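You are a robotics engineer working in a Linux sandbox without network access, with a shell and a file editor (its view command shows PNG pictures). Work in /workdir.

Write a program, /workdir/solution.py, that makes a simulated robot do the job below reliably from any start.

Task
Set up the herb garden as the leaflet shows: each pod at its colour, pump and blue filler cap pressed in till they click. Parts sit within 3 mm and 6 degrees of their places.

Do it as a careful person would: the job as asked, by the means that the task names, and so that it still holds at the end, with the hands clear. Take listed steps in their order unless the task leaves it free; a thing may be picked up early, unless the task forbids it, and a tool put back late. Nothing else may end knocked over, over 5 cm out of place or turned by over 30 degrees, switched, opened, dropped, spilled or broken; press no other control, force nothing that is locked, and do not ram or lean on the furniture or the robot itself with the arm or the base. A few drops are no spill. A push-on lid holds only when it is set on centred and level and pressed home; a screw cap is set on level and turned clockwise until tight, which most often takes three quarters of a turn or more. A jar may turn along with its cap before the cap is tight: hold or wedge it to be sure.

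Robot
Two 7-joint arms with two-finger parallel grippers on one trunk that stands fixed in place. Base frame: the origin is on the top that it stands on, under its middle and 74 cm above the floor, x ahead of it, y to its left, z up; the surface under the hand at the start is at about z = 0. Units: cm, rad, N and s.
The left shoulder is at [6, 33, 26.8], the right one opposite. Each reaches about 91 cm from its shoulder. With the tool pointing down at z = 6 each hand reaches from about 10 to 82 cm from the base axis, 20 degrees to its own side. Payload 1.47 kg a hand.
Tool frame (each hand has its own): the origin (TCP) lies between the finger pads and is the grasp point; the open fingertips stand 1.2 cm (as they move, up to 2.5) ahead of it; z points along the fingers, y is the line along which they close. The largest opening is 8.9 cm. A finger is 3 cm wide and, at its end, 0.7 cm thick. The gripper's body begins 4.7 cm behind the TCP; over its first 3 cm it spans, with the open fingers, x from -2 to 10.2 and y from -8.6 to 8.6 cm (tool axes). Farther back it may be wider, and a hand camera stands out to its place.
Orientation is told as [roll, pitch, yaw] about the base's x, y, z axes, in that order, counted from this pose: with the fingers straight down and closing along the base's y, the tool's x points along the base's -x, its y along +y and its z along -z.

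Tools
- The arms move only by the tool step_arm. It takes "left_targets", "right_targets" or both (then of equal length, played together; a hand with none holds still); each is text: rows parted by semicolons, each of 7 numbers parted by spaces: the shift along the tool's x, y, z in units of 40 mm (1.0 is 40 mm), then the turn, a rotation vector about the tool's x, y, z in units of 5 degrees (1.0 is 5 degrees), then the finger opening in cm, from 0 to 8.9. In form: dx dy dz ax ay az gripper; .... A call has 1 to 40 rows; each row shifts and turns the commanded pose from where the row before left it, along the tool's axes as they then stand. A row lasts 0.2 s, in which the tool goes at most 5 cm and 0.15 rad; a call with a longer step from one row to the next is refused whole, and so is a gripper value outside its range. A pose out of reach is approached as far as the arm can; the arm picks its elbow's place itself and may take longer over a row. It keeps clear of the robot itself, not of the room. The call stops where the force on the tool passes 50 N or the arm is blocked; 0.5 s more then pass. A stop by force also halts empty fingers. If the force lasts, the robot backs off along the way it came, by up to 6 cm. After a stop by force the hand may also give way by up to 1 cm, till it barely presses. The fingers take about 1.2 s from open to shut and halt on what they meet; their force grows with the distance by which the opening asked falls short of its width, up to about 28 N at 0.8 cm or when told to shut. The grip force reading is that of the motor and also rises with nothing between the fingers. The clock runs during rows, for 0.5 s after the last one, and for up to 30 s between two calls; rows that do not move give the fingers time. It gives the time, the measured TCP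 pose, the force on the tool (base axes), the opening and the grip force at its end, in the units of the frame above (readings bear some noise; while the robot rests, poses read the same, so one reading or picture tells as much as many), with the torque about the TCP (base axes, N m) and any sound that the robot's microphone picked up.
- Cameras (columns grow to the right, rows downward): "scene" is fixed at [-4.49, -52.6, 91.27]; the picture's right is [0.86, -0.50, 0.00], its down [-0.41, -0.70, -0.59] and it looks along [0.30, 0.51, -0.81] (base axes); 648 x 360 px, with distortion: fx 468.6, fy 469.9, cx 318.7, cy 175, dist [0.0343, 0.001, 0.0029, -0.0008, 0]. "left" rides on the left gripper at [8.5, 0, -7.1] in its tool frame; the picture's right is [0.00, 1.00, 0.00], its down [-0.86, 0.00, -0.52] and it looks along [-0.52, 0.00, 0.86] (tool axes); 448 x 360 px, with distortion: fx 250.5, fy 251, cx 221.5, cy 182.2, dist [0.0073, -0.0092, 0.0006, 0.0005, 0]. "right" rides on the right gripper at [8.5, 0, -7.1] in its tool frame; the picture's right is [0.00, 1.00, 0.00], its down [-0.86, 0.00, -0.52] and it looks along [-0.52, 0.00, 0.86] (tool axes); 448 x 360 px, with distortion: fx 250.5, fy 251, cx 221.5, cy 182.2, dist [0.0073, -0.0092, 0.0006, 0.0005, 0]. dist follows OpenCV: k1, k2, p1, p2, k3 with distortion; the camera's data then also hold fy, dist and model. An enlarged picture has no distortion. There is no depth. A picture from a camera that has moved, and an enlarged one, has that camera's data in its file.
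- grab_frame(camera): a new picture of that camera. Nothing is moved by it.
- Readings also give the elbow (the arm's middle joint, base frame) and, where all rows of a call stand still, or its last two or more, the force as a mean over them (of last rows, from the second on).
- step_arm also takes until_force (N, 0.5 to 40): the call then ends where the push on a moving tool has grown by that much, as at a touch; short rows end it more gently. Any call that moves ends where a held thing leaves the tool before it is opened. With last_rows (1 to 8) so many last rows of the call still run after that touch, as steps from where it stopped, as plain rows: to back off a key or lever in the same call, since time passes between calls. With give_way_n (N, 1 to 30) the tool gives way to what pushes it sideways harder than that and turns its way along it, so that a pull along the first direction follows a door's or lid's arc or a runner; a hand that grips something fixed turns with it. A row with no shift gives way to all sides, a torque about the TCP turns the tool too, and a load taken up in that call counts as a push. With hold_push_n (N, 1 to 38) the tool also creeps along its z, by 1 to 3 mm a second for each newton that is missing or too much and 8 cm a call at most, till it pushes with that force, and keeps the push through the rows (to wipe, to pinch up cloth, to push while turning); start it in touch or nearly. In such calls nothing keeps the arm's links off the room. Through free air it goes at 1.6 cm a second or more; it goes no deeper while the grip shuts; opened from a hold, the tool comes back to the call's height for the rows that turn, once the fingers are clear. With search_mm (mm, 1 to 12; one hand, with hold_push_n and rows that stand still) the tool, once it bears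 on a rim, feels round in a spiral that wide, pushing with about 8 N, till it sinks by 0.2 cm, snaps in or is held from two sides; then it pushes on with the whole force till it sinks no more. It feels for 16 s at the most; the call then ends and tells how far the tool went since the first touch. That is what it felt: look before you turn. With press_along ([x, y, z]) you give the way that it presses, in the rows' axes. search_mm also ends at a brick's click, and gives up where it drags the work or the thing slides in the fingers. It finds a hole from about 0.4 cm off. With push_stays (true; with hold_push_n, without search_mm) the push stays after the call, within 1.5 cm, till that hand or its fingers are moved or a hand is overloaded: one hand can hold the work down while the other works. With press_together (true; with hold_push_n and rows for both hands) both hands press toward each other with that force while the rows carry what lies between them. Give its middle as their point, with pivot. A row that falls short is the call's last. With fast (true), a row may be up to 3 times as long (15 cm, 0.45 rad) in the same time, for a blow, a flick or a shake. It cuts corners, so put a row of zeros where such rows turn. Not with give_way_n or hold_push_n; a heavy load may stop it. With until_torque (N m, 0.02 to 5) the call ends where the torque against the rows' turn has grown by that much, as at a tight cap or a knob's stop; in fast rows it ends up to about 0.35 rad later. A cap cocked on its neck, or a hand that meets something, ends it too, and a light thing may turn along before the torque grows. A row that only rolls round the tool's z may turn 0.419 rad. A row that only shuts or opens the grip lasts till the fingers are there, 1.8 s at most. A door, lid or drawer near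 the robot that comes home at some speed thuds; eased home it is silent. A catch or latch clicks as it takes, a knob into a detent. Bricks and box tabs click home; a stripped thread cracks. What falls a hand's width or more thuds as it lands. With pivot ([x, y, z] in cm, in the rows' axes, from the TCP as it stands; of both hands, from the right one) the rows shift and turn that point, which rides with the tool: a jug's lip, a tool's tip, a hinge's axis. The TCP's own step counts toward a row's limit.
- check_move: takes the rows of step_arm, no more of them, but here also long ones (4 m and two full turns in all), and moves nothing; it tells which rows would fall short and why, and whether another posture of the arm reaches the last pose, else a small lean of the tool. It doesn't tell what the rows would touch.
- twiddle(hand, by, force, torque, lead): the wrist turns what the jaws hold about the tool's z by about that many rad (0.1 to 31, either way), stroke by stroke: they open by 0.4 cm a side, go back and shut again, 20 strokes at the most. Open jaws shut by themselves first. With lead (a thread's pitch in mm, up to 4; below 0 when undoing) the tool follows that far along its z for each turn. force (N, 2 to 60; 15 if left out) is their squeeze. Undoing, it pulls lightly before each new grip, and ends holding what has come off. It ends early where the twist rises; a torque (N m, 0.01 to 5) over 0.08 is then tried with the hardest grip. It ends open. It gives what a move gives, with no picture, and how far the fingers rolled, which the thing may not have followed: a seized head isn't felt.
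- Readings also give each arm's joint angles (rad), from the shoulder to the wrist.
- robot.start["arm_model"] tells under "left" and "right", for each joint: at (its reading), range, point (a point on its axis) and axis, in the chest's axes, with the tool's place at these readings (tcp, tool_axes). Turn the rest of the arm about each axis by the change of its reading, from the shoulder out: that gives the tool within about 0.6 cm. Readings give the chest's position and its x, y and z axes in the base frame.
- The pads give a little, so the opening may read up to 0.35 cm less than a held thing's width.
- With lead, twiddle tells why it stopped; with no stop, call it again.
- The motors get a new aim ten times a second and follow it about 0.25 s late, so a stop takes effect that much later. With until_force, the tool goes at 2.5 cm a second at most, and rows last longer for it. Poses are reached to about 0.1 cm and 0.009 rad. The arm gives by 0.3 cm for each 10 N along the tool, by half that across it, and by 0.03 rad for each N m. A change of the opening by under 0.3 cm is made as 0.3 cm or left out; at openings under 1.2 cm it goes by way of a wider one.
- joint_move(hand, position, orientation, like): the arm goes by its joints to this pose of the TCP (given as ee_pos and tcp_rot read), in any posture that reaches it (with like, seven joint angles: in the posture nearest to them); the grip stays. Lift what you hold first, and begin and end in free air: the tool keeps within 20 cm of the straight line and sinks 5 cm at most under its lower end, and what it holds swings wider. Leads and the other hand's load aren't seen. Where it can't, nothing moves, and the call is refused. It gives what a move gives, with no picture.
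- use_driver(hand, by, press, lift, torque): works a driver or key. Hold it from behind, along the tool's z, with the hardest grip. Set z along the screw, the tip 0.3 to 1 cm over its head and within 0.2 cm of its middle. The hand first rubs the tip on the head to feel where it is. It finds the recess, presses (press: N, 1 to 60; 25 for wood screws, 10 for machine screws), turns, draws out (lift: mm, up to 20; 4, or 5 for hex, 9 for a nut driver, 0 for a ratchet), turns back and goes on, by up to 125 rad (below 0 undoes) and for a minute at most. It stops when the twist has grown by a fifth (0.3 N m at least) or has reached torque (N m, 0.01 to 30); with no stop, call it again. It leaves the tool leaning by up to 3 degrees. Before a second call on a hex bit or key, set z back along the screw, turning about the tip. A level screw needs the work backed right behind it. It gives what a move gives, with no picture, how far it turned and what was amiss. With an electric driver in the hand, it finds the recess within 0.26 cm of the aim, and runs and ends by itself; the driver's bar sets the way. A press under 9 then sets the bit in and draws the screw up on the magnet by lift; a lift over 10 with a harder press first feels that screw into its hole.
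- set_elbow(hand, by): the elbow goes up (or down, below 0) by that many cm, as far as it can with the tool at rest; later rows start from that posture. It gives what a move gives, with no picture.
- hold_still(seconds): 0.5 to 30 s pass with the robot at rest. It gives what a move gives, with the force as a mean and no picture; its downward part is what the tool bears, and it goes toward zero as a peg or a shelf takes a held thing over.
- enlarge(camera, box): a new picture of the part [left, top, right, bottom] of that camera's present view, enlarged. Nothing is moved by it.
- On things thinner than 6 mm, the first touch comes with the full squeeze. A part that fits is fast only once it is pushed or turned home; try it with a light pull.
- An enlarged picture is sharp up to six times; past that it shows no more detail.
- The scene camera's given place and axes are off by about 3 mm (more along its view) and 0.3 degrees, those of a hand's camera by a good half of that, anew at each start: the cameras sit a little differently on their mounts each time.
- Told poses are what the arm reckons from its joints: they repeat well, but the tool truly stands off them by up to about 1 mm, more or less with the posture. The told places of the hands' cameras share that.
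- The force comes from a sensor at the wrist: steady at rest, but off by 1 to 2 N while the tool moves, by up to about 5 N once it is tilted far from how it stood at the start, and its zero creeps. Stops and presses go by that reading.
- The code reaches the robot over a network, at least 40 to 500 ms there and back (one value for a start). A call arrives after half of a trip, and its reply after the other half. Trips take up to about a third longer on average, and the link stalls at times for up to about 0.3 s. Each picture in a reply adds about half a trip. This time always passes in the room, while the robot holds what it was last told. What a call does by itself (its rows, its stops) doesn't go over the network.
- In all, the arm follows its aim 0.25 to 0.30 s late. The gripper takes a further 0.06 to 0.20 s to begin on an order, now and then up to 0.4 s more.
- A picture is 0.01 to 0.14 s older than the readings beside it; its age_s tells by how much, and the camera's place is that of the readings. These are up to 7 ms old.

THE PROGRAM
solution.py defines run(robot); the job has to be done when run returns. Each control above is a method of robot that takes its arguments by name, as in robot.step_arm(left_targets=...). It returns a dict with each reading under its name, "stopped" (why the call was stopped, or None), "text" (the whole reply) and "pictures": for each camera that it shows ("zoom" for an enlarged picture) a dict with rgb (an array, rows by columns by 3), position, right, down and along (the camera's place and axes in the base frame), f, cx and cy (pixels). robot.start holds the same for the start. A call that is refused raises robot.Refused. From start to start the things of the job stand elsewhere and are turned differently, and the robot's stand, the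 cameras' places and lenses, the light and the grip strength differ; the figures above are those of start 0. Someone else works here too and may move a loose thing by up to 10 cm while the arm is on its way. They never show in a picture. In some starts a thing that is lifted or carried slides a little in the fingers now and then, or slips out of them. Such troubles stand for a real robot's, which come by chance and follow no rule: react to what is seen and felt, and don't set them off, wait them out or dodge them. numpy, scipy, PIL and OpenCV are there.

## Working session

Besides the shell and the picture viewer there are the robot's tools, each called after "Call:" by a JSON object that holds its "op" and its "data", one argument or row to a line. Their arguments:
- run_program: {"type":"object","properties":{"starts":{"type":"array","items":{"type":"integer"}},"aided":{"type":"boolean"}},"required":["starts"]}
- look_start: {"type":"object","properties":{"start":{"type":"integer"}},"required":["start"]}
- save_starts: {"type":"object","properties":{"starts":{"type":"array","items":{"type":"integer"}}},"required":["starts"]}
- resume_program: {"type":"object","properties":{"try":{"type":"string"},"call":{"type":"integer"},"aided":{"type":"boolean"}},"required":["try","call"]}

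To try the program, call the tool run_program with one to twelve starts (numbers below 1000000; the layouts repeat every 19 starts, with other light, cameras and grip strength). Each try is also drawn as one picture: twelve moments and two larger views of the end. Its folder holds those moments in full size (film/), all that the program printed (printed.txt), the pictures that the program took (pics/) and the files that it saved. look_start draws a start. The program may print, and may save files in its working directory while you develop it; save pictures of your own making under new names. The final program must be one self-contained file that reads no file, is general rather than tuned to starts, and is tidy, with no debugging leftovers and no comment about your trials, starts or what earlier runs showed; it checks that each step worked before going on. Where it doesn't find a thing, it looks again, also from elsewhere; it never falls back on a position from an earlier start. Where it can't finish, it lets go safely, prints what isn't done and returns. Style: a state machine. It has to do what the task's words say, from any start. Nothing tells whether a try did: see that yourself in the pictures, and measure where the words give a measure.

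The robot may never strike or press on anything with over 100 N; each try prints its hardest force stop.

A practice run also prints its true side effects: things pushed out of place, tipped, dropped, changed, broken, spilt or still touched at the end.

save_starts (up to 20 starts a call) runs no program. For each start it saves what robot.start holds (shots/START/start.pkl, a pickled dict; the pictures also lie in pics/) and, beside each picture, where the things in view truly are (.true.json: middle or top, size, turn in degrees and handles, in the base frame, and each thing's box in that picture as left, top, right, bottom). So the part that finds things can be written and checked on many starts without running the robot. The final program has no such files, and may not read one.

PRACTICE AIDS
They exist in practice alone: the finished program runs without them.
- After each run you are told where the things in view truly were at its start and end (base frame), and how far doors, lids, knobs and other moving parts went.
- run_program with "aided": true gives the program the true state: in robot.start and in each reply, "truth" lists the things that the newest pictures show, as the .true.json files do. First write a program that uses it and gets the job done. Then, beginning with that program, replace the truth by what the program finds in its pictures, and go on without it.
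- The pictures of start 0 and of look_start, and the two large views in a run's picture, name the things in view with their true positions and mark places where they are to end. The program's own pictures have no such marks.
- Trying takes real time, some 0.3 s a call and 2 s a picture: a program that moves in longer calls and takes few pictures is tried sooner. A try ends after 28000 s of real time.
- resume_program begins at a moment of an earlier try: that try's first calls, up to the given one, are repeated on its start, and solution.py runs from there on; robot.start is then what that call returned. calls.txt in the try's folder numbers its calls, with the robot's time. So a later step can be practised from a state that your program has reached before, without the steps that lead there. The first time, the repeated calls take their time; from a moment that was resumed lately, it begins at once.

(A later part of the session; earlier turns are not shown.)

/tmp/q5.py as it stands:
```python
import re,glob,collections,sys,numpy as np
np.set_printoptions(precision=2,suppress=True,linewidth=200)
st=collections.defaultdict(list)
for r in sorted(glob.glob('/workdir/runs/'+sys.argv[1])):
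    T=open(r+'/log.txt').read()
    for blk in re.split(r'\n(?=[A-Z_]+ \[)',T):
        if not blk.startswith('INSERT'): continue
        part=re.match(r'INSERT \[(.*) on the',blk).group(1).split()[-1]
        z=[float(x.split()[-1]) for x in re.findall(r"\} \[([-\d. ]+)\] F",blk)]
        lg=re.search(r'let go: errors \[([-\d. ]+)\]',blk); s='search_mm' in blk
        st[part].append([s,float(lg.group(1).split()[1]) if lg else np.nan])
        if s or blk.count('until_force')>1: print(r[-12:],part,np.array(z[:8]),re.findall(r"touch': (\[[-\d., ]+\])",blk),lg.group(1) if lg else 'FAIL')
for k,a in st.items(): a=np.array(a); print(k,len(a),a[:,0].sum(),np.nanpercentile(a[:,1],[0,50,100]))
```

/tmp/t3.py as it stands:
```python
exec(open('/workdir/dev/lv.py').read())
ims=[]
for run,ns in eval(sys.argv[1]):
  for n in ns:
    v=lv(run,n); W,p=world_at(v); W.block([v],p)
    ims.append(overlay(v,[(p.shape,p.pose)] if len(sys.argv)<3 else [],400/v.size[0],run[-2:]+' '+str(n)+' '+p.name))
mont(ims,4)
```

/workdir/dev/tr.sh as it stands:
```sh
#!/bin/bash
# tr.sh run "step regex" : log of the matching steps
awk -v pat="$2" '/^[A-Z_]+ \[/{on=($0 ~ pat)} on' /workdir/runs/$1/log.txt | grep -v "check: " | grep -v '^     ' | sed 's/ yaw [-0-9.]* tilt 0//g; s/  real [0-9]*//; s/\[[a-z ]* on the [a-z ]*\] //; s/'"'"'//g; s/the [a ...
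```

Call:
{"op": "run_program", "data": {
  "starts": [108,109,110,111]
}}

```text
start 108: the program ran to its end; ended at 792 s after 467 calls; force stops 0; side effects: none; picture: runs/028_start108/film.png
truly, at the start (base frame, cm): herb garden tank middle [29.4, -0.2, 3.6], turned -72.0 degrees; garden deck middle [42.3, 27.4, 2.8], turned -93.0 degrees; green basil pod middle [38.2, -21.0, 3.1], turned -93.0 degrees; seeded peat cone middle [26.8, -20.5, 3.1], turned -23.0 degrees; purple thyme pod middle [37.9, -26.5, 3.1], turned -93.0 degrees; seeded peat cone middle [30.4, -26.2, 3.1], turned -93.0 degrees; sprouting dome middle [22.9, -25.9, 2.3], turned -93.0 degrees; yellow chives pod middle [37.7, -32.1, 3.1], turned -93.0 degrees; seeded peat cone middle [30.2, -31.8, 3.1], turned -93.0 degrees; sprouting dome middle [22.7, -31.5, 2.3], turned -93.0 degrees; red chilli pod middle [37.4, -37.7, 3.1], turned -93.0 degrees; seeded peat cone middle [24.7, -37.0, 3.1], turned -155.0 degrees; sprouting dome middle [36.7, -46.4, 1.9], turned 123.0 degrees; lamp post middle [31.5, 19.9, 8.0], turned -93.0 degrees; grow lamp hood middle [27.2, 28.1, 3.0], turned -93.0 degrees; garden pump middle [32.2, 35.9, 3.4], turned -93.0 degrees
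truly, at the end (base frame, cm): herb garden tank middle [29.4, -0.2, 3.6], turned -72.0 degrees; garden deck middle [28.3, -0.6, 8.2], turned -72.0 degrees; green basil pod middle [24.2, 7.2, 7.0], turned -89.0 degrees; seeded peat cone middle [25.9, 1.8, 7.6], turned -18.0 degrees; lamp post middle [34.0, 1.2, 12.0], turned -72.0 degrees; grow lamp hood middle [29.6, -0.1, 18.0], turned -72.0 degrees; garden pump middle [30.0, 0.0, 3.3], turned -72.0 degrees; blue filler cap middle [33.5, -8.1, 8.1], turned -167.0 degrees; small red t-shirt middle [16.3, 71.0, 3.9], its own corners (two of the hem, then the upper outer ends) [[11.7, 70.6, 0.7], [15.8, 69.7, 0.5], [20.6, 63.5, 0.5], [14.8, 81.2, 0.5]], the middle of its top edge [21.7, 72.1, 1.1], 20% lying open; wash tray middle [16.7, 71.6, 1.6], turned -93.0 degrees; garden pod board middle [30.2, -31.1, 1.9], turned -93.0 degrees; garden lamp board middle [34.3, 27.8, 1.4], turned -93.0 degrees
dome on the green pod: it is not where it was
The herb garden is set up.

start 109: the program ran to its end; ended at 879 s after 501 calls; force stops 0; side effects: none; picture: runs/028_start109/film.png
truly, at the start (base frame, cm): herb garden tank middle [30.6, -0.4, 3.6], turned 142.0 degrees; garden deck middle [45.0, 26.7, 2.8], turned -96.0 degrees; green basil pod middle [39.8, -21.0, 3.1], turned -93.0 degrees; seeded peat cone middle [32.4, -20.5, 3.1], turned -93.0 degrees; sprouting dome middle [21.9, -45.3, 2.0], turned 104.0 degrees; purple thyme pod middle [39.5, -26.6, 3.1], turned -93.0 degrees; seeded peat cone middle [32.0, -26.1, 3.1], turned -93.0 degrees; sprouting dome middle [23.6, -21.0, 2.3], turned 101.0 degrees; yellow chives pod middle [39.2, -32.2, 3.1], turned -93.0 degrees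; seeded peat cone middle [31.7, -31.7, 3.1], turned -93.0 degrees; sprouting dome middle [24.2, -31.3, 2.3], turned -93.0 degrees; red chilli pod middle [38.9, -37.7, 3.1], turned -93.0 degrees; seeded peat cone middle [31.4, -37.3, 3.1], turned -93.0 degrees; sprouting dome middle [32.3, -44.1, 2.3], turned 81.0 degrees; lamp post middle [33.8, 19.7, 8.0], turned -96.0 degrees; grow lamp hood middle [30.0, 28.1, 3.0], turned -96.0 degrees
truly, at the end (base frame, cm): herb garden tank middle [30.6, -0.4, 3.6], turned 142.0 degrees; garden deck middle [31.3, 0.6, 8.2], turned 142.0 degrees; green basil pod middle [39.2, -3.5, 7.0], turned -100.0 degrees; seeded peat cone middle [25.5, 7.1, 7.6], turned -103.0 degrees; sprouting dome middle [39.2, -3.5, 10.0], turned 125.0 degrees; purple thyme pod middle [34.6, 0.0, 7.0], turned -146.0 degrees; seeded peat cone middle [30.0, 3.7, 7.6], turned -96.0 degrees; sprouting dome middle [25.5, 7.1, 10.0], turned 99.0 degrees; yellow chives pod middle [30.1, 3.6, 7.0], turned -99.0 degrees; seeded peat cone middle [34.6, 0.1, 7.6], turned -102.0 degrees; sprouting dome middle [30.0, 3.6, 10.0], turned -45.0 degrees; red chilli pod middle [25.5, 7.1, 7.0], turned -65.0 degrees; seeded peat cone middle [39.2, -3.5, 7.6], turned -99.0 degrees; sprouting dome middle [34.6, 0.0, 10.0], turned 86.0 degrees; lamp post middle [27.6, -4.2, 12.0], turned -38.0 degrees; grow lamp hood middle [30.4, -0.6, 18.0], turned 142.0 degrees
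pump on the tank: it is not where it was
The herb garden is set up.

start 110: the program ran to its end; ended at 885 s after 466 calls; force stops 0; side effects: none; picture: runs/028_start110/film.png
truly, at the start (base frame, cm): herb garden tank middle [27.8, 6.2, 3.6], turned 168.0 degrees; garden deck middle [39.3, 32.2, 2.8], turned -84.0 degrees; green basil pod middle [37.8, -17.4, 3.1], turned -89.0 degrees; seeded peat cone middle [27.7, -18.3, 3.1], turned -175.0 degrees; sprouting dome middle [18.2, -14.5, 1.9], turned -21.0 degrees; purple thyme pod middle [37.9, -23.0, 3.1], turned -89.0 degrees; seeded peat cone middle [30.4, -23.1, 3.1], turned -89.0 degrees; sprouting dome middle [22.2, -35.1, 2.3], turned 122.0 degrees; yellow chives pod middle [38.0, -28.6, 3.1], turned -89.0 degrees; seeded peat cone middle [33.1, -27.5, 3.1], turned -48.0 degrees; sprouting dome middle [23.0, -28.8, 2.3], turned -89.0 degrees; red chilli pod middle [38.1, -34.2, 3.1], turned -89.0 degrees; seeded peat cone middle [30.6, -34.3, 3.1], turned -89.0 degrees; sprouting dome middle [39.6, -42.2, 2.1], turned 11.0 degrees; lamp post middle [29.8, 23.1, 8.0], turned -84.0 degrees; grow lamp hood middle [24.3, 30.6, 3.0], turned -84.0 degrees
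truly, at the end (base frame, cm): herb garden tank middle [27.7, 6.3, 3.6], turned 168.0 degrees; garden deck middle [28.0, 7.5, 8.2], turned 168.0 degrees; green basil pod middle [36.8, 7.3, 7.0], turned -101.0 degrees; seeded peat cone middle [25.4, 9.7, 7.6], turned 176.0 degrees; sprouting dome middle [31.1, 8.4, 10.0], turned 38.0 degrees; purple thyme pod middle [31.1, 8.5, 7.0], turned -131.0 degrees; seeded peat cone middle [19.8, 11.0, 7.6], turned -95.0 degrees; sprouting dome middle [25.5, 9.7, 10.0], turned 123.0 degrees; yellow chives pod middle [25.5, 9.8, 7.0], turned -85.0 degrees; sprouting dome middle [19.8, 10.9, 10.0], turned -91.0 degrees; red chilli pod middle [19.8, 11.0, 7.0], turned -55.0 degrees; seeded peat cone middle [36.8, 7.4, 7.6], turned -91.0 degrees; sprouting dome middle [36.8, 7.2, 10.0], turned 29.0 degrees; lamp post middle [26.7, 1.6, 12.0], turned -12.0 degrees; grow lamp hood middle [27.7, 6.1, 18.0], turned 168.0 degrees; blue filler cap middle [18.9, 6.7, 8.1], turned -1.0 degrees
The herb garden is set up.

start 111: the program ran to its end; ended at 912 s after 564 calls; force stops 0; side effects: none; picture: runs/028_start111/film.png
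truly, at the start (base frame, cm): herb garden tank middle [37.7, 6.8, 3.6], turned 76.0 degrees; garden deck middle [46.6, 40.9, 2.6], turned 160.0 degrees; green basil pod middle [38.2, -12.7, 3.1], turned -90.0 degrees; seeded peat cone middle [30.7, -12.7, 3.1], turned -90.0 degrees; sprouting dome middle [20.3, -8.9, 2.0], turned -38.0 degrees; purple thyme pod middle [38.2, -18.3, 3.1], turned -90.0 degrees; seeded peat cone middle [28.3, -17.8, 3.1], turned -2.0 degrees; sprouting dome middle [23.2, -18.2, 2.3], turned -90.0 degrees; yellow chives pod middle [38.2, -23.9, 3.1], turned -90.0 degrees; seeded peat cone middle [26.1, -13.4, 3.1], turned -176.0 degrees; sprouting dome middle [20.0, -37.2, 2.0], turned -78.0 degrees; red chilli pod middle [38.2, -29.5, 3.1], turned -90.0 degrees; seeded peat cone middle [30.7, -29.5, 3.1], turned -90.0 degrees; sprouting dome middle [24.8, -28.2, 2.3], turned 130.0 degrees; lamp post middle [29.9, 27.8, 8.0], turned -90.0 degrees; garden pump middle [27.8, 50.9, 1.9], turned -137.0 degrees
truly, at the end (base frame, cm): herb garden tank middle [37.7, 6.6, 3.6], turned 76.0 degrees; garden deck middle [38.8, 6.3, 8.2], turned 76.0 degrees; green basil pod middle [38.3, -2.5, 7.0], turned -91.0 degrees; seeded peat cone middle [39.6, 3.2, 7.6], turned -88.0 degrees; sprouting dome middle [38.3, -2.4, 10.0], turned -46.0 degrees; purple thyme pod middle [39.7, 3.2, 7.0], turned -89.0 degrees; sprouting dome middle [41.0, 8.7, 10.0], turned -97.0 degrees; yellow chives pod middle [41.0, 8.7, 7.0], turned -118.0 degrees; seeded peat cone middle [38.2, -2.4, 7.6], turned -176.0 degrees; sprouting dome middle [39.7, 3.2, 10.0], turned -130.0 degrees; red chilli pod middle [42.5, 14.4, 7.0], turned -88.0 degrees; seeded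 peat cone middle [42.5, 14.5, 7.6], turned -85.0 degrees; sprouting dome middle [42.5, 14.3, 10.0], turned 102.0 degrees; lamp post middle [33.0, 7.8, 12.0], turned -104.0 degrees; grow lamp hood middle [37.5, 6.7, 18.0], turned 76.0 degrees; blue filler cap middle [38.3, 15.4, 8.1], turned 57.0 degrees
The herb garden is set up.
```

```bash
cd /workdir/dev; python /tmp/q5.py "028*"; ./tr.sh 028_start108 "pod on|cone on|dome on|hood on" | grep -E "seat|TROUBLE" | tr '\n' '|'; echo; ls ../runs/028_start108/v*.jpg | tail -1
```

```text
028_start109 deck [11.04 10.64] [] 0.01 0.1  0.01
028_start110 pump [ 5.9   5.16  5.14  5.13  4.98  4.98  4.98 11.91] []  0.02 -0.07  0.01
028_start111 cap [11.14 11.17 11.18 11.13 11.11 10.79 10.78 10.68] ['[-0.14, -0.36, 0.08]'] 0.03 0.01 0.03
pump 4 0.0 [-0.07  0.02  0.04]
deck 4 0.0 [-0.01  0.04  0.1 ]
pod 16 0.0 [-0.15 -0.11 -0.04]
cone 16 0.0 [0.6  0.69 0.77]
dome 16 0.0 [-0.18 -0.13 -0.08]
cap 4 1.0 [-0.06 -0.02  0.02]
post 4 0.0 [-0.17  0.02  0.16]
hood 4 0.0 [-0.18 -0.18 -0.12]
 grip to_seat True pitch 0 lean 0 twist 1.37 open 5.6 [0. 0. 2.15] w 4.0 cost 0.0| seated v20 merit 0.8 | seats? [ 0.01 -0.01 0.01]| grip to_seat True pitch 0 lean 0 twist -1.29 open 5.6 [0. 0. 2.15] w 4.0 cost 0.0| seated v25 merit 0.79 | seats? [ 0.1 -0.01 0. ]| grip to_seat True pitch 0 lean 0 twist 1.05 open 5.6 [0. 0. 2.15] w 4.0 cost 0.0| seated v30 merit 0.76 | seats? [ 0.08 -0.01 0. ]| grip to_seat True pitch 0 lean 0 twist 1.77 open 5.6 [0. 0. 2.15] w 4.0 cost 0.0| seated v35 merit 0.8 | seats? [ 0.05 -0.01 0. ]| grip to_seat True pitch 15 lean 15 twist -0.35 open 3.9 [-0. 0. 2.03] w 2.3 cost 0.1| seated v40 merit 0.76 | seats? [ 0.12 -0.02 0. ]| grip to_seat True pitch 0 lean 0 twist -0.30 open 3.9 [0. 0. 2.03] w 2.3 cost 0.0| seated v45 merit 0.9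 | seats? [ 0.09 -0.01 0.01]| grip to_seat True pitch 0 lean 0 twist 1.82 open 3.9 [0. 0. 2.03] w 2.3 cost 0.0| seated v50 merit 0.87 | seats? [ 0.05 -0.01 0.01]| grip to_seat True pitch 0 lean 0 twist -1.26 open 3.9 [0. 0. 2.03] w 2.3 cost 0.0| seated v55 merit 0.89 | seats? [ 0.11 -0.01 0. ]| !! TROUBLE Trouble it is not where it was| grip to_seat True pitch 0 lean 0 twist -0.10 open 5.6 [0. 0. 1.85] w 4.0 cost 0.0| seated v64 merit 0.53 | seats? [ 0.09 -0.04 0.02]| grip to_seat True pitch 15 lean 15 twist 0.55 open 5.6 [0. 0. 1.85] w 4.0 cost 0.1| seated v69 merit 0.64 | seats? [ 0.04 -0.09 0. ]| grip to_seat True pitch 0 lean 0 twist 0.61 open 5.6 [0. 0. 1.85] w 4.0 cost 0.0| seated v74 merit 0.58 | seats? [ 0.18 -0.02 0. ]| grip to_seat True pitch 15 lean 15 twist -0.82 open 5.6 [0. 0. 1.85] w 4.0 cost 0.1| seated v79 merit 0.55 | seats? [ 0.06 -0.06 0.01]| grip to_seat True pitch 0 lean 0 twist -1.41 open 3.8 [0. 0. 2.09] w 2.2 cost 0.0| seated v97 merit 0.74 | seats? [ 0.32 -0.05 0.06]|
../runs/028_start108/v097.jpg
```

View /workdir/runs/028_start108/film.png

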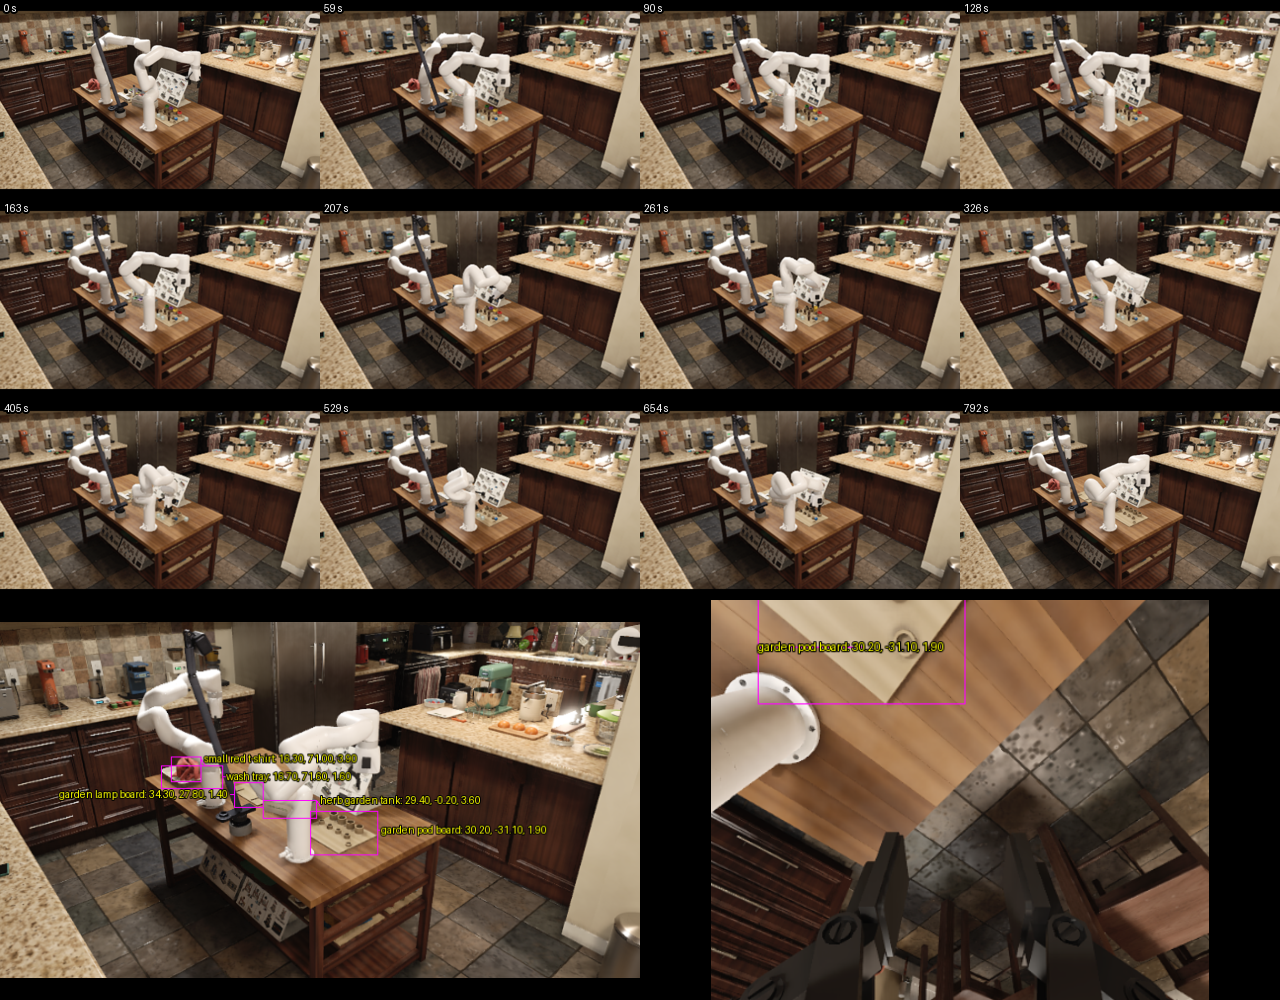

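```bash
cd /workdir/dev; ./tr.sh 028_start111 "cap on"; grep -E "follow v" ../runs/028_start108/log.txt | tail -2; N=$(./tr.sh 028_start111 "cap on" | grep -oE "in hand v[0-9]+" | tail -1 | grep -oE "[0-9]+"); OMP_NUM_THREADS=1 python /tmp/t3.py "[('028_start108',(88,94)),('028_start111',($N-1,$N))]"
```

```text
INSPECT right call 450
 search v92 cap 0.86
 part [ 26.78 -37.76 0.26] y-7.3 t0.0 
APPROACH right call 453
 confirm v93 cap True merit 0.70 [0.03 0.01 0. ] [ 0. -0. 1.6] 
 part [ 26.8 -37.75 0.26] y-7.3 t0.0 
 grip to_seat True pitch 0 lean 0 twist -1.38 open 4.4 [0. 0. 2.06] w 2.8 cost 0.0
PICK right call 456
 gap 2.76 F before [ 0.2 0. -0.2] after [0. 0. 0.1]
AIM right call 462
 follow v94 deck True merit 0.55 [ 0.03 -0.04 0. ] [ 0. 0. -0.]
 in hand v95 True merit 0.51 [-0.08 0. 0.12] [-0. -2.4 -0. ]
 tank [38.82 6.45 -0. ] y75.8 t0.1 | part 
ALIGN right call 468
 in hand v96 True merit 0.47 [-0.03 0. 0.03] [0. 0. 0.]
 adjust v96 deck rate 0.47 [0.01 0.01 0. ] [ 0. 0. -0.] 
 tank [38.83 6.46 -0. ] y75.8 t0.1 | part 
INSERT right call 472
 #476 t769 {until_force: 5.0} [38.26 15.61 11.14] F[-0.1 0.3 0.7] gap 2.76 STOP | touch {}
 #479 t772 {until_force: 5.0} [38.09 15.65 11.17] F[-0.2 -0.2 1. ] gap 2.76 STOP | touch {}
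 #483 t776 {until_force: 5.0} [38.13 15.55 11.18] F[-0.2 -0.4 0.9] gap 2.76 STOP | touch {}
 #485 t779 {until_force: 5.0} [38.29 15.71 11.13] F[-0.1 -0.2 0.7] gap 2.76 STOP | touch {}
 #489 t784 {until_force: 5.0} [38.26 15.59 11.11] F[-0.2 0.1 0.1] gap 2.76 STOP | touch {}
 #490 t792 {hold_push_n: 10, search_mm: 4.0} [38.27 15.27 10.79] F[-0.4 0.2 0.9] gap 2.76 STOP | it sank and bears again, or is held from two sides; the comm {went: [-0.1
 #491 t794 {hold_push_n: 2} [38.26 15.26 10.78] F[-0.5 0.4 2.7] gap 2.76 | 
 #492 t796 {hold_push_n: 14} [38.35 15.36 10.68] F[-3.1 -3.6 13.4] gap 2.76 | 
 #493 t799 {hold_push_n: 21} [38.31 15.4 10.57] F[-4.7 -5.6 20.9] gap 2.76 | {heard: snap}
 #494 t801 {hold_push_n: 2} [38.27 15.29 10.55] F[-0.2 0.7 0.8] gap 2.76 | 
 let go: errors [0.03 0.01 0.03] F [-0.2 0.7 0.8]
 #495 t802 {} [38.26 15.24 10.51] F[-0.3 0.2 0.3] gap 4.37 | 
 #496 t804 {} [37.96 15.15 17.54] F[-0.2 0. 0.3] gap 4.37 | 
CHECK right call 496
 adjust v97 deck rate 0.94 [-0.14 -0.02 0. ] [ 0. 0. -0.3] 
 seated v97 merit 0.84 
  follow v88 deck True merit 0.58 [-0.04 -0.09 -0.  ] [0. 0. 0.]
  follow v94 deck True merit 0.57 [ 0.04 -0.01  0.  ] [0.  0.  0.4]
```

View /tmp/a.png

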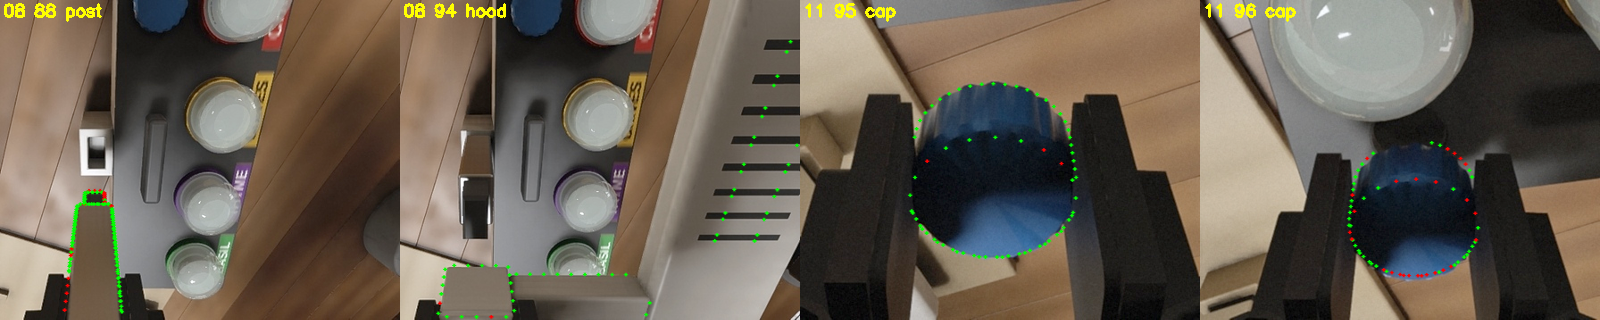

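Call:
{"op": "run_program", "data": {
  "starts": [112,113,114,115]
}}

```text
start 112: the program ran to its end; ended at 975 s after 540 calls; force stops 0; side effects: none; picture: runs/029_start112/film.png
truly, at the start (base frame, cm): herb garden tank middle [40.1, 11.8, 3.6], turned -69.0 degrees; garden deck middle [42.4, 40.7, 2.8], turned -89.0 degrees; green basil pod middle [41.6, -7.9, 3.1], turned -89.0 degrees; seeded peat cone middle [37.0, -8.8, 3.1], turned 87.0 degrees; sprouting dome middle [29.1, -6.0, 2.3], turned -83.0 degrees; purple thyme pod middle [41.7, -13.5, 3.1], turned -89.0 degrees; seeded peat cone middle [34.2, -13.7, 3.1], turned -89.0 degrees; sprouting dome middle [26.7, -13.9, 2.3], turned -89.0 degrees; yellow chives pod middle [41.8, -19.1, 3.1], turned -89.0 degrees; seeded peat cone middle [36.6, -17.9, 3.1], turned 98.0 degrees; sprouting dome middle [26.0, -22.2, 2.3], turned -92.0 degrees; red chilli pod middle [42.0, -24.7, 3.1], turned -89.0 degrees; seeded peat cone middle [34.5, -24.9, 3.1], turned -89.0 degrees; sprouting dome middle [42.7, -31.7, 2.3], turned 133.0 degrees; lamp post middle [32.1, 32.4, 8.0], turned -89.0 degrees; grow lamp hood middle [27.3, 40.3, 3.0], turned -89.0 degrees
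truly, at the end (base frame, cm): herb garden tank middle [40.1, 11.8, 3.6], turned -69.0 degrees; garden deck middle [39.0, 11.4, 8.2], turned -69.0 degrees; green basil pod middle [34.4, 19.0, 7.0], turned -83.0 degrees; sprouting dome middle [36.5, 13.5, 10.0], turned -76.0 degrees; purple thyme pod middle [36.5, 13.5, 7.0], turned -66.0 degrees; seeded peat cone middle [34.3, 19.0, 7.6], turned -90.0 degrees; sprouting dome middle [38.5, 8.1, 10.0], turned -19.0 degrees; yellow chives pod middle [38.5, 8.1, 7.0], turned -141.0 degrees; seeded peat cone middle [36.4, 13.6, 7.6], turned 103.0 degrees; sprouting dome middle [40.6, 2.8, 10.0], turned -90.0 degrees; red chilli pod middle [40.6, 2.7, 7.0], turned -96.0 degrees; sprouting dome middle [34.4, 19.0, 10.0], turned 134.0 degrees; lamp post middle [44.6, 13.5, 12.0], turned -69.0 degrees; grow lamp hood middle [40.3, 11.8, 18.0], turned -69.0 degrees; blue filler cap middle [44.6, 4.2, 8.1], turned -66.0 degrees; garden lamp board middle [34.4, 40.4, 1.4], turned -89.0 degrees
dome on the yellow pod: the fingers missed the dome
dome on the yellow pod: it is not where it was
The herb garden is set up.

start 113: the program ran to its end; ended at 1029 s after 574 calls; force stops 0; side effects: none; picture: runs/029_start113/film.png
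truly, at the start (base frame, cm): herb garden tank middle [27.7, -0.8, 3.6], turned 77.0 degrees; garden deck middle [40.7, 29.5, 2.8], turned -86.0 degrees; green basil pod middle [39.5, -19.3, 3.1], turned -88.0 degrees; seeded peat cone middle [32.0, -19.6, 3.1], turned -88.0 degrees; sprouting dome middle [19.5, -19.3, 2.0], turned 122.0 degrees; purple thyme pod middle [39.7, -24.9, 3.1], turned -88.0 degrees; seeded peat cone middle [32.2, -25.2, 3.1], turned -88.0 degrees; sprouting dome middle [21.2, -44.0, 1.9], turned -94.0 degrees; yellow chives pod middle [39.9, -30.5, 3.1], turned -88.0 degrees; seeded peat cone middle [32.4, -30.8, 3.1], turned -88.0 degrees; sprouting dome middle [21.6, -28.4, 2.3], turned 15.0 degrees; red chilli pod middle [40.0, -36.1, 3.1], turned -88.0 degrees; seeded peat cone middle [30.0, -35.5, 3.1], turned 144.0 degrees; sprouting dome middle [25.0, -36.6, 2.3], turned -88.0 degrees; lamp post middle [30.7, 20.8, 8.0], turned -86.0 degrees; grow lamp hood middle [25.6, 28.5, 3.0], turned -86.0 degrees
truly, at the end (base frame, cm): herb garden tank middle [27.5, -0.7, 3.6], turned 77.0 degrees; garden deck middle [28.7, -1.0, 8.2], turned 77.0 degrees; green basil pod middle [28.4, -9.8, 7.0], turned -86.0 degrees; seeded peat cone middle [31.1, 1.4, 7.6], turned -67.0 degrees; sprouting dome middle [29.6, -4.1, 10.0], turned -130.0 degrees; purple thyme pod middle [29.6, -4.1, 7.0], turned -86.0 degrees; seeded peat cone middle [29.6, -4.1, 7.6], turned -88.0 degrees; sprouting dome middle [28.4, -9.7, 10.0], turned -60.0 degrees; yellow chives pod middle [31.0, 1.4, 7.0], turned -167.0 degrees; seeded peat cone middle [32.4, 7.2, 7.6], turned -101.0 degrees; sprouting dome middle [31.0, 1.5, 10.0], turned 21.0 degrees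; red chilli pod middle [32.3, 7.2, 7.0], turned -85.0 degrees; seeded peat cone middle [28.4, -9.7, 7.6], turned 161.0 degrees; sprouting dome middle [32.3, 7.1, 10.0], turned -88.0 degrees; lamp post middle [22.8, 0.4, 12.0], turned -103.0 degrees; grow lamp hood middle [27.3, -0.6, 18.0], turned 77.0 degrees
yellow pod on the deck: the yellow pod slipped out of the fingers
yellow pod on the deck: it is not where it was
cone on the yellow pod: it is not where it was
cone on the yellow pod: it is not where it was
The herb garden is set up.

start 114: the program ran to its end; ended at 775 s after 462 calls; force stops 0; side effects: none; picture: runs/029_start114/film.png
truly, at the start (base frame, cm): herb garden tank middle [25.1, 4.2, 3.6], turned 179.0 degrees; garden deck middle [39.5, 34.4, 2.8], turned -93.0 degrees; green basil pod middle [34.6, -13.9, 3.1], turned -93.0 degrees; seeded peat cone middle [24.6, -13.7, 3.1], turned 148.0 degrees; sprouting dome middle [14.6, -10.9, 2.0], turned -147.0 degrees; purple thyme pod middle [34.3, -19.5, 3.1], turned -93.0 degrees; seeded peat cone middle [24.3, -19.2, 3.1], turned -101.0 degrees; sprouting dome middle [16.5, -37.9, 2.0], turned 97.0 degrees; yellow chives pod middle [34.0, -25.1, 3.1], turned -93.0 degrees; seeded peat cone middle [29.2, -19.2, 3.1], turned 42.0 degrees; sprouting dome middle [19.0, -24.2, 2.3], turned -93.0 degrees; red chilli pod middle [33.7, -30.7, 3.1], turned -93.0 degrees; seeded peat cone middle [26.2, -30.2, 3.1], turned -93.0 degrees; sprouting dome middle [18.7, -29.8, 2.3], turned -93.0 degrees; lamp post middle [28.6, 27.0, 8.0], turned -93.0 degrees; grow lamp hood middle [24.4, 35.3, 3.0], turned -93.0 degrees
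truly, at the end (base frame, cm): herb garden tank middle [24.9, 4.1, 3.6], turned 179.0 degrees; garden deck middle [24.9, 5.3, 8.2], turned 179.0 degrees; green basil pod middle [33.7, 6.7, 7.0], turned -93.0 degrees; seeded peat cone middle [22.1, 6.9, 7.6], turned 148.0 degrees; sprouting dome middle [33.7, 6.7, 10.0], turned -156.0 degrees; purple thyme pod middle [27.9, 6.9, 7.0], turned -93.0 degrees; seeded peat cone middle [16.3, 7.1, 7.6], turned -102.0 degrees; sprouting dome middle [27.9, 6.9, 10.0], turned 144.0 degrees; yellow chives pod middle [22.1, 7.0, 7.0], turned -73.0 degrees; sprouting dome middle [16.3, 7.2, 10.0], turned -100.0 degrees; red chilli pod middle [16.2, 7.1, 7.0], turned -125.0 degrees; seeded peat cone middle [33.7, 6.6, 7.6], turned -91.0 degrees; sprouting dome middle [22.1, 7.0, 10.0], turned -177.0 degrees; lamp post middle [24.8, -0.7, 12.0], turned 179.0 degrees; grow lamp hood middle [24.9, 3.9, 18.0], turned 179.0 degrees; blue filler cap middle [16.1, 2.8, 8.1], turned 75.0 degrees
The herb garden is set up.

start 115: the program ran to its end; ended at 840 s after 504 calls; force stops 0; side effects: none; picture: runs/029_start115/film.png
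truly, at the start (base frame, cm): herb garden tank middle [25.8, 15.7, 3.6], turned 34.0 degrees; garden deck middle [37.6, 46.4, 2.8], turned -85.0 degrees; green basil pod middle [39.7, -2.1, 3.1], turned -85.0 degrees; seeded peat cone middle [32.2, -2.7, 3.1], turned -85.0 degrees; sprouting dome middle [26.5, -1.0, 2.3], turned -176.0 degrees; purple thyme pod middle [40.1, -7.6, 3.1], turned -85.0 degrees; seeded peat cone middle [32.7, -8.3, 3.1], turned -85.0 degrees; sprouting dome middle [42.8, -25.1, 2.3], turned 7.0 degrees; yellow chives pod middle [40.6, -13.2, 3.1], turned -85.0 degrees; seeded peat cone middle [27.3, -13.8, 3.1], turned -129.0 degrees; sprouting dome middle [20.7, -12.6, 2.1], turned 120.0 degrees; red chilli pod middle [41.1, -18.8, 3.1], turned -85.0 degrees; seeded peat cone middle [33.6, -19.4, 3.1], turned -85.0 degrees; sprouting dome middle [26.1, -20.1, 2.3], turned -85.0 degrees; lamp post middle [27.8, 37.6, 8.0], turned -85.0 degrees; grow lamp hood middle [22.5, 45.2, 3.0], turned -85.0 degrees
truly, at the end (base frame, cm): herb garden tank middle [25.8, 15.7, 3.6], turned 34.0 degrees; garden deck middle [26.4, 14.7, 8.2], turned 34.0 degrees; green basil pod middle [20.1, 8.7, 7.0], turned -78.0 degrees; seeded peat cone middle [34.7, 18.3, 7.6], turned -79.0 degrees; sprouting dome middle [29.8, 15.0, 10.0], turned 179.0 degrees; purple thyme pod middle [24.9, 11.9, 7.0], turned -92.0 degrees; seeded peat cone middle [29.8, 15.0, 7.6], turned -83.0 degrees; sprouting dome middle [20.1, 8.7, 10.0], turned -12.0 degrees; yellow chives pod middle [29.7, 15.1, 7.0], turned -19.0 degrees; seeded peat cone middle [20.0, 8.6, 7.6], turned 127.0 degrees; sprouting dome middle [24.9, 11.8, 10.0], turned 143.0 degrees; red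 chilli pod middle [34.6, 18.3, 7.0], turned -96.0 degrees; seeded peat cone middle [24.9, 11.9, 7.6], turned -80.0 degrees; sprouting dome middle [34.6, 18.4, 10.0], turned -76.0 degrees; lamp post middle [23.1, 19.7, 12.0], turned -146.0 degrees; grow lamp hood middle [25.7, 15.9, 18.0], turned 34.0 degrees
cone on the green pod: the fingers missed the cone
cone on the green pod: it is not where it was
The herb garden is set up.
```

```bash
cd /workdir/dev; ls; wc -l src/*; cat build.sh dev.sh brief.sh tr.sh; ls /workdir /workdir/tries 2>/dev/null | head -80
```

```text
base.py
brief.sh
build.sh
dev.sh
e1.py
e2.py
e3.py
e4.py
ed.py
jb.py
lv.py
mont.py
resume.txt
src
tools.py
tr.sh
vt.py
x_common.py
z_dev.py
z_press.py
z_reach.py
   88 src/a_geom.py
  130 src/b_arm.py
  334 src/c_shapes.py
  312 src/d_vision.py
  355 src/e_things.py
  289 src/f_plan.py
  363 src/g_job.py
 1871 total
#!/bin/bash
# build.sh [dev files...]  : src a..d + given files ; with no args all of src
cd /workdir/dev
if [ $# -eq 0 ]; then cat src/*.py > ../solution.py; else cat "$@" > ../solution.py; fi
python -m py_compile ../solution.py && wc -l ../solution.py
#!/bin/bash
cd /workdir/dev; ./build.sh src/*.py z_dev.py "$@"
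#!/bin/bash
./tr.sh "$1" "$2" | grep -E "DROP|TROUBLE|grip to|^ part|^SURVEY|^SET_ASIDE|^INSERT|confirm|^ search" | sed 's/ \[[-0-9. ]*\] \[[-0-9. ]*\]//; s/TROUBLE Trouble//; s/grip to_seat//; s/ open [0-9.]* \[[-0-9. ]*\]//; s/ call / /' | tr '\n' '|' | sed 's/| */|/g' | fold -w 4000; echo
#!/bin/bash
# tr.sh run "step regex" : log of the matching steps
awk -v pat="$2" '/^[A-Z_]+ \[/{on=($0 ~ pat)} on' /workdir/runs/$1/log.txt | grep -v "check: " | grep -v '^     ' | sed 's/ yaw [-0-9.]* tilt 0//g; s/  real [0-9]*//; s/\[[a-z ]* on the [a-z ]*\] //; s/'"'"'//g; s/the [a-z]* tool went since the first touch/went/; s/  */ /g' | cut -c1-170
/workdir:
__pycache__
dev
pics
runs
shots
solution.py
start0
```

```bash
cd /workdir/dev; cat src/a_geom.py src/b_arm.py
```

```text
import collections
import contextlib
import enum
import functools
import heapq
import itertools

import cv2
import numpy as np
from scipy.spatial.transform import Rotation


# ---------------------------------------------------------------- geometry

UP = np.array([0.0, 0.0, 1.0])
TOOL_DOWN = np.diag([-1.0, 1.0, -1.0])


def unit(v):
    return v / np.maximum(np.linalg.norm(v, axis=-1, keepdims=True), 1e-9)


def wrap(angle):
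    return (angle + np.pi) % (2 * np.pi) - np.pi


def turn(vector):
    return Rotation.from_rotvec(vector).as_matrix()


def turn_vector(matrix):
    return Rotation.from_matrix(matrix).as_rotvec()


def turn_between(a, b):
    """The smallest rotation that takes direction a to direction b."""
    axis = np.cross(a, b)
    return turn(unit(axis) * np.arctan2(np.linalg.norm(axis), a @ b))


def frame(position=(0, 0, 0), axes=np.eye(3)):
    pose = np.eye(4)
    pose[:3, :3], pose[:3, 3] = axes, position
    return pose


def upright(position, yaw=0.0):
    return frame(position, turn(UP * yaw))


def shifted(pose, shift):
    return frame(shift) @ pose


def carry(pose, points):
    return np.asarray(points, float) @ pose[:3, :3].T + pose[:3, 3]


inverse = np.linalg.inv


def split(axes):
    """Yaw and lean (a level rotation vector, applied after the yaw) of a frame."""
    lean = turn_between(UP, axes[:, 2])
    level = lean.T @ axes
    return np.arctan2(level[1, 0], level[0, 0]), turn_vector(lean)


def tilt_of(pose):
    return np.arccos(np.clip(pose[2, 2], -1, 1))


def tool_axes(yaw, pitch=0.0, roll=0.0):
    """Axes of a downward tool; a positive pitch lifts its camera's side."""
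    return Rotation.from_euler("xyz", [roll, pitch, yaw]).as_matrix() @ TOOL_DOWN


def apart(a, b):
    """The distance and the angle between two poses."""
    return np.linalg.norm(a[:3, 3] - b[:3, 3]), np.arccos(np.clip(((a[:3, :3] * b[:3, :3]).sum() - 1) / 2, -1, 1))


def count_near(pose, others, distance, angle):
    return sum(np.less(apart(pose, other), (distance, angle)).all() for other in others)


def levelled(pose):
    return upright(pose[:3, 3], split(pose[:3, :3])[0])


# ---------------------------------------------------------------- the arms

OPEN = 8.9
TOUCH = 5.0
HIGH = 33.0


class Trouble(Exception):
    """A step did not go as planned; it may be tried again."""


class Stuck(Trouble):
    """The arm cannot get there from the posture it is in."""


class Arm:
    """Moves one hand along straight lines and keeps its last readings."""

    def __init__(self, robot, side):
        self.robot, self.side = robot, side
        self.base = np.array(robot.start["arm_model"][side]["point"][0]) * [1, 1, 0]
        self.outward = np.sign(self.base[1])
        self.opening = OPEN
        self.read(robot.start)

    def read(self, reply):
        self.reply = reply
        self.pose = frame(reply[self.side + "_ee_pos"], tool_axes(*reply[self.side + "_tcp_rot"][::-1]))
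        self.gap = reply[self.side + "_finger_gap"]
        self.force = np.array(reply[self.side + "_force"])
        _, _, self.wound, _, _, _, self.wrist = reply[self.side + "_joint angles"]
        return reply

    def bearing(self, position):
        x, y = (position - self.base)[:2]
        return np.arctan2(y, x)

    def twist(self, pose):
        """The wrist's turn at a pose: 0 with the camera pointing away from the arm's base."""
        yaw, _ = split(pose[:3, :3] @ TOOL_DOWN)
        return wrap(yaw - self.bearing(carry(pose, [0, 0, -24])) - np.pi)

    def swing(self, start, goal):
        """Poses from start to goal that go round the arm's base and turn the hand the way its wrist allows."""
        (yaw0, lean0), (yaw1, lean1) = split(start[:3, :3] @ TOOL_DOWN), split(goal[:3, :3] @ TOOL_DOWN)
        polar0, polar1 = (np.array([np.linalg.norm((pose[:3, 3] - self.base)[:2]), self.bearing(pose[:3, 3]), pose[2, 3]])
                          for pose in (start, goal))
        twist = self.twist(start)
        if np.allclose(start[:3, :3], self.pose[:3, :3], atol=0.3):
            twist = self.outward * self.wrist + wrap(twist - self.outward * self.wrist)
        sweep = self.twist(goal) - twist + polar1[1] - polar0[1]
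        sweep += wrap(yaw1 - yaw0 - sweep)
        count = int(max(abs(sweep) / 0.5, np.linalg.norm(lean1 - lean0) / 0.4, apart(start, goal)[0] / 7)) + 1
        way = []
        for share in np.arange(1, count + 1) / count:
            radius, bearing, z = polar0 + share * (polar1 - polar0)
            way.append(frame(self.base + [radius * np.cos(bearing), radius * np.sin(bearing), z],
                             turn(lean0 + share * (lean1 - lean0)) @ tool_axes(yaw0 + share * sweep)))
        return way

    def rows(self, way, stride, angle):
        rows, here = [], self.pose
        for goal in way:
            shift, spin = goal[:3, 3] - here[:3, 3], turn_vector(here[:3, :3].T @ goal[:3, :3])
            count = int(max(np.linalg.norm(shift) / stride, np.linalg.norm(spin) / angle)) + 1
            for k in range(count):
                axes = here[:3, :3] @ turn(spin * k / count)
                row = [*(axes.T @ shift / count / 4), *(np.degrees(spin) / count / 5), self.opening]
                rows.append(" ".join(f"{v:.5f}" for v in row))
            here = goal
        return rows

    def send(self, rows, **options):
        for k in range(0, len(rows), 40):
            reply = self.read(self.robot.step_arm(**{self.side + "_targets": ";".join(rows[k:k + 40])}, **options))
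            if reply["stopped"]:
                break
        return reply

    def reaches(self, way):
        try:
            reply = self.robot.check_move(**{self.side + "_targets": ";".join(self.rows(way, 200, 3))})
        except self.robot.Refused:
            return False
        return "fall short" not in reply["text"]

    def follow(self, way, stride=4.0, **options):
        return self.send(self.rows(way, stride, 0.14), **options)

    def go(self, way, stride=4.0, **options):
        """Follow a way that has to be free."""
        stopped = self.follow(way, stride, **options)["stopped"]
        distance, angle = apart(self.pose, way[-1])
        if stopped:
            raise Trouble(f"the {self.side} hand did not get through ({stopped})")
        if distance > 1.5 or angle > 0.08:
            raise Stuck(f"the {self.side} hand fell short")

    def feel_way(self, pose):
        """Go to a pose among the things: slowly, stopping at a touch, and closely."""
        self.go([pose], 0.5, until_force=TOUCH)
        self.correct(pose)

    def correct(self, pose):
        for _ in range(2):
            distance, angle = apart(self.pose, pose)
            if distance > 0.08 or angle > 0.006:
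                self.go([pose])

    def unwind(self, anyway=False):
        """Rise and go back to the posture with the elbow on top, if the upper arm has rolled far out of it."""
        if abs(self.wound) < 1.1 and not anyway:
            return
        clear, (yaw, _) = shifted(self.pose, UP * max(HIGH / 2 - self.pose[2, 3], 0)), split(self.pose[:3, :3] @ TOOL_DOWN)
        self.follow([clear, frame([*self.pose[:2, 3], HIGH], tool_axes(yaw) if anyway else self.pose[:3, :3])])
        bearing, twist = np.clip(self.bearing(self.pose[:3, 3]), -0.8, 0.8), np.clip(self.twist(self.pose), -1.5, 1.5)
        with contextlib.suppress(self.robot.Refused):
            self.read(self.robot.joint_move(
                hand=self.side, position=carry(upright(self.base, bearing), [30, 0, HIGH]).tolist(),
                orientation=[0.0, 0.0, float(wrap(bearing + np.pi + twist))],
                like=[float(angle) for angle in (-self.outward * bearing, -0.5, 0, 2.1, 0, 1.5, self.outward * twist)]))

    def rest(self, count=1):
        return [f"0 0 0 0 0 0 {self.opening:.3f}"] * count

    def set_opening(self, opening):
        self.opening = float(np.clip(opening, 0, OPEN))
        return self.send(self.rest())
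```

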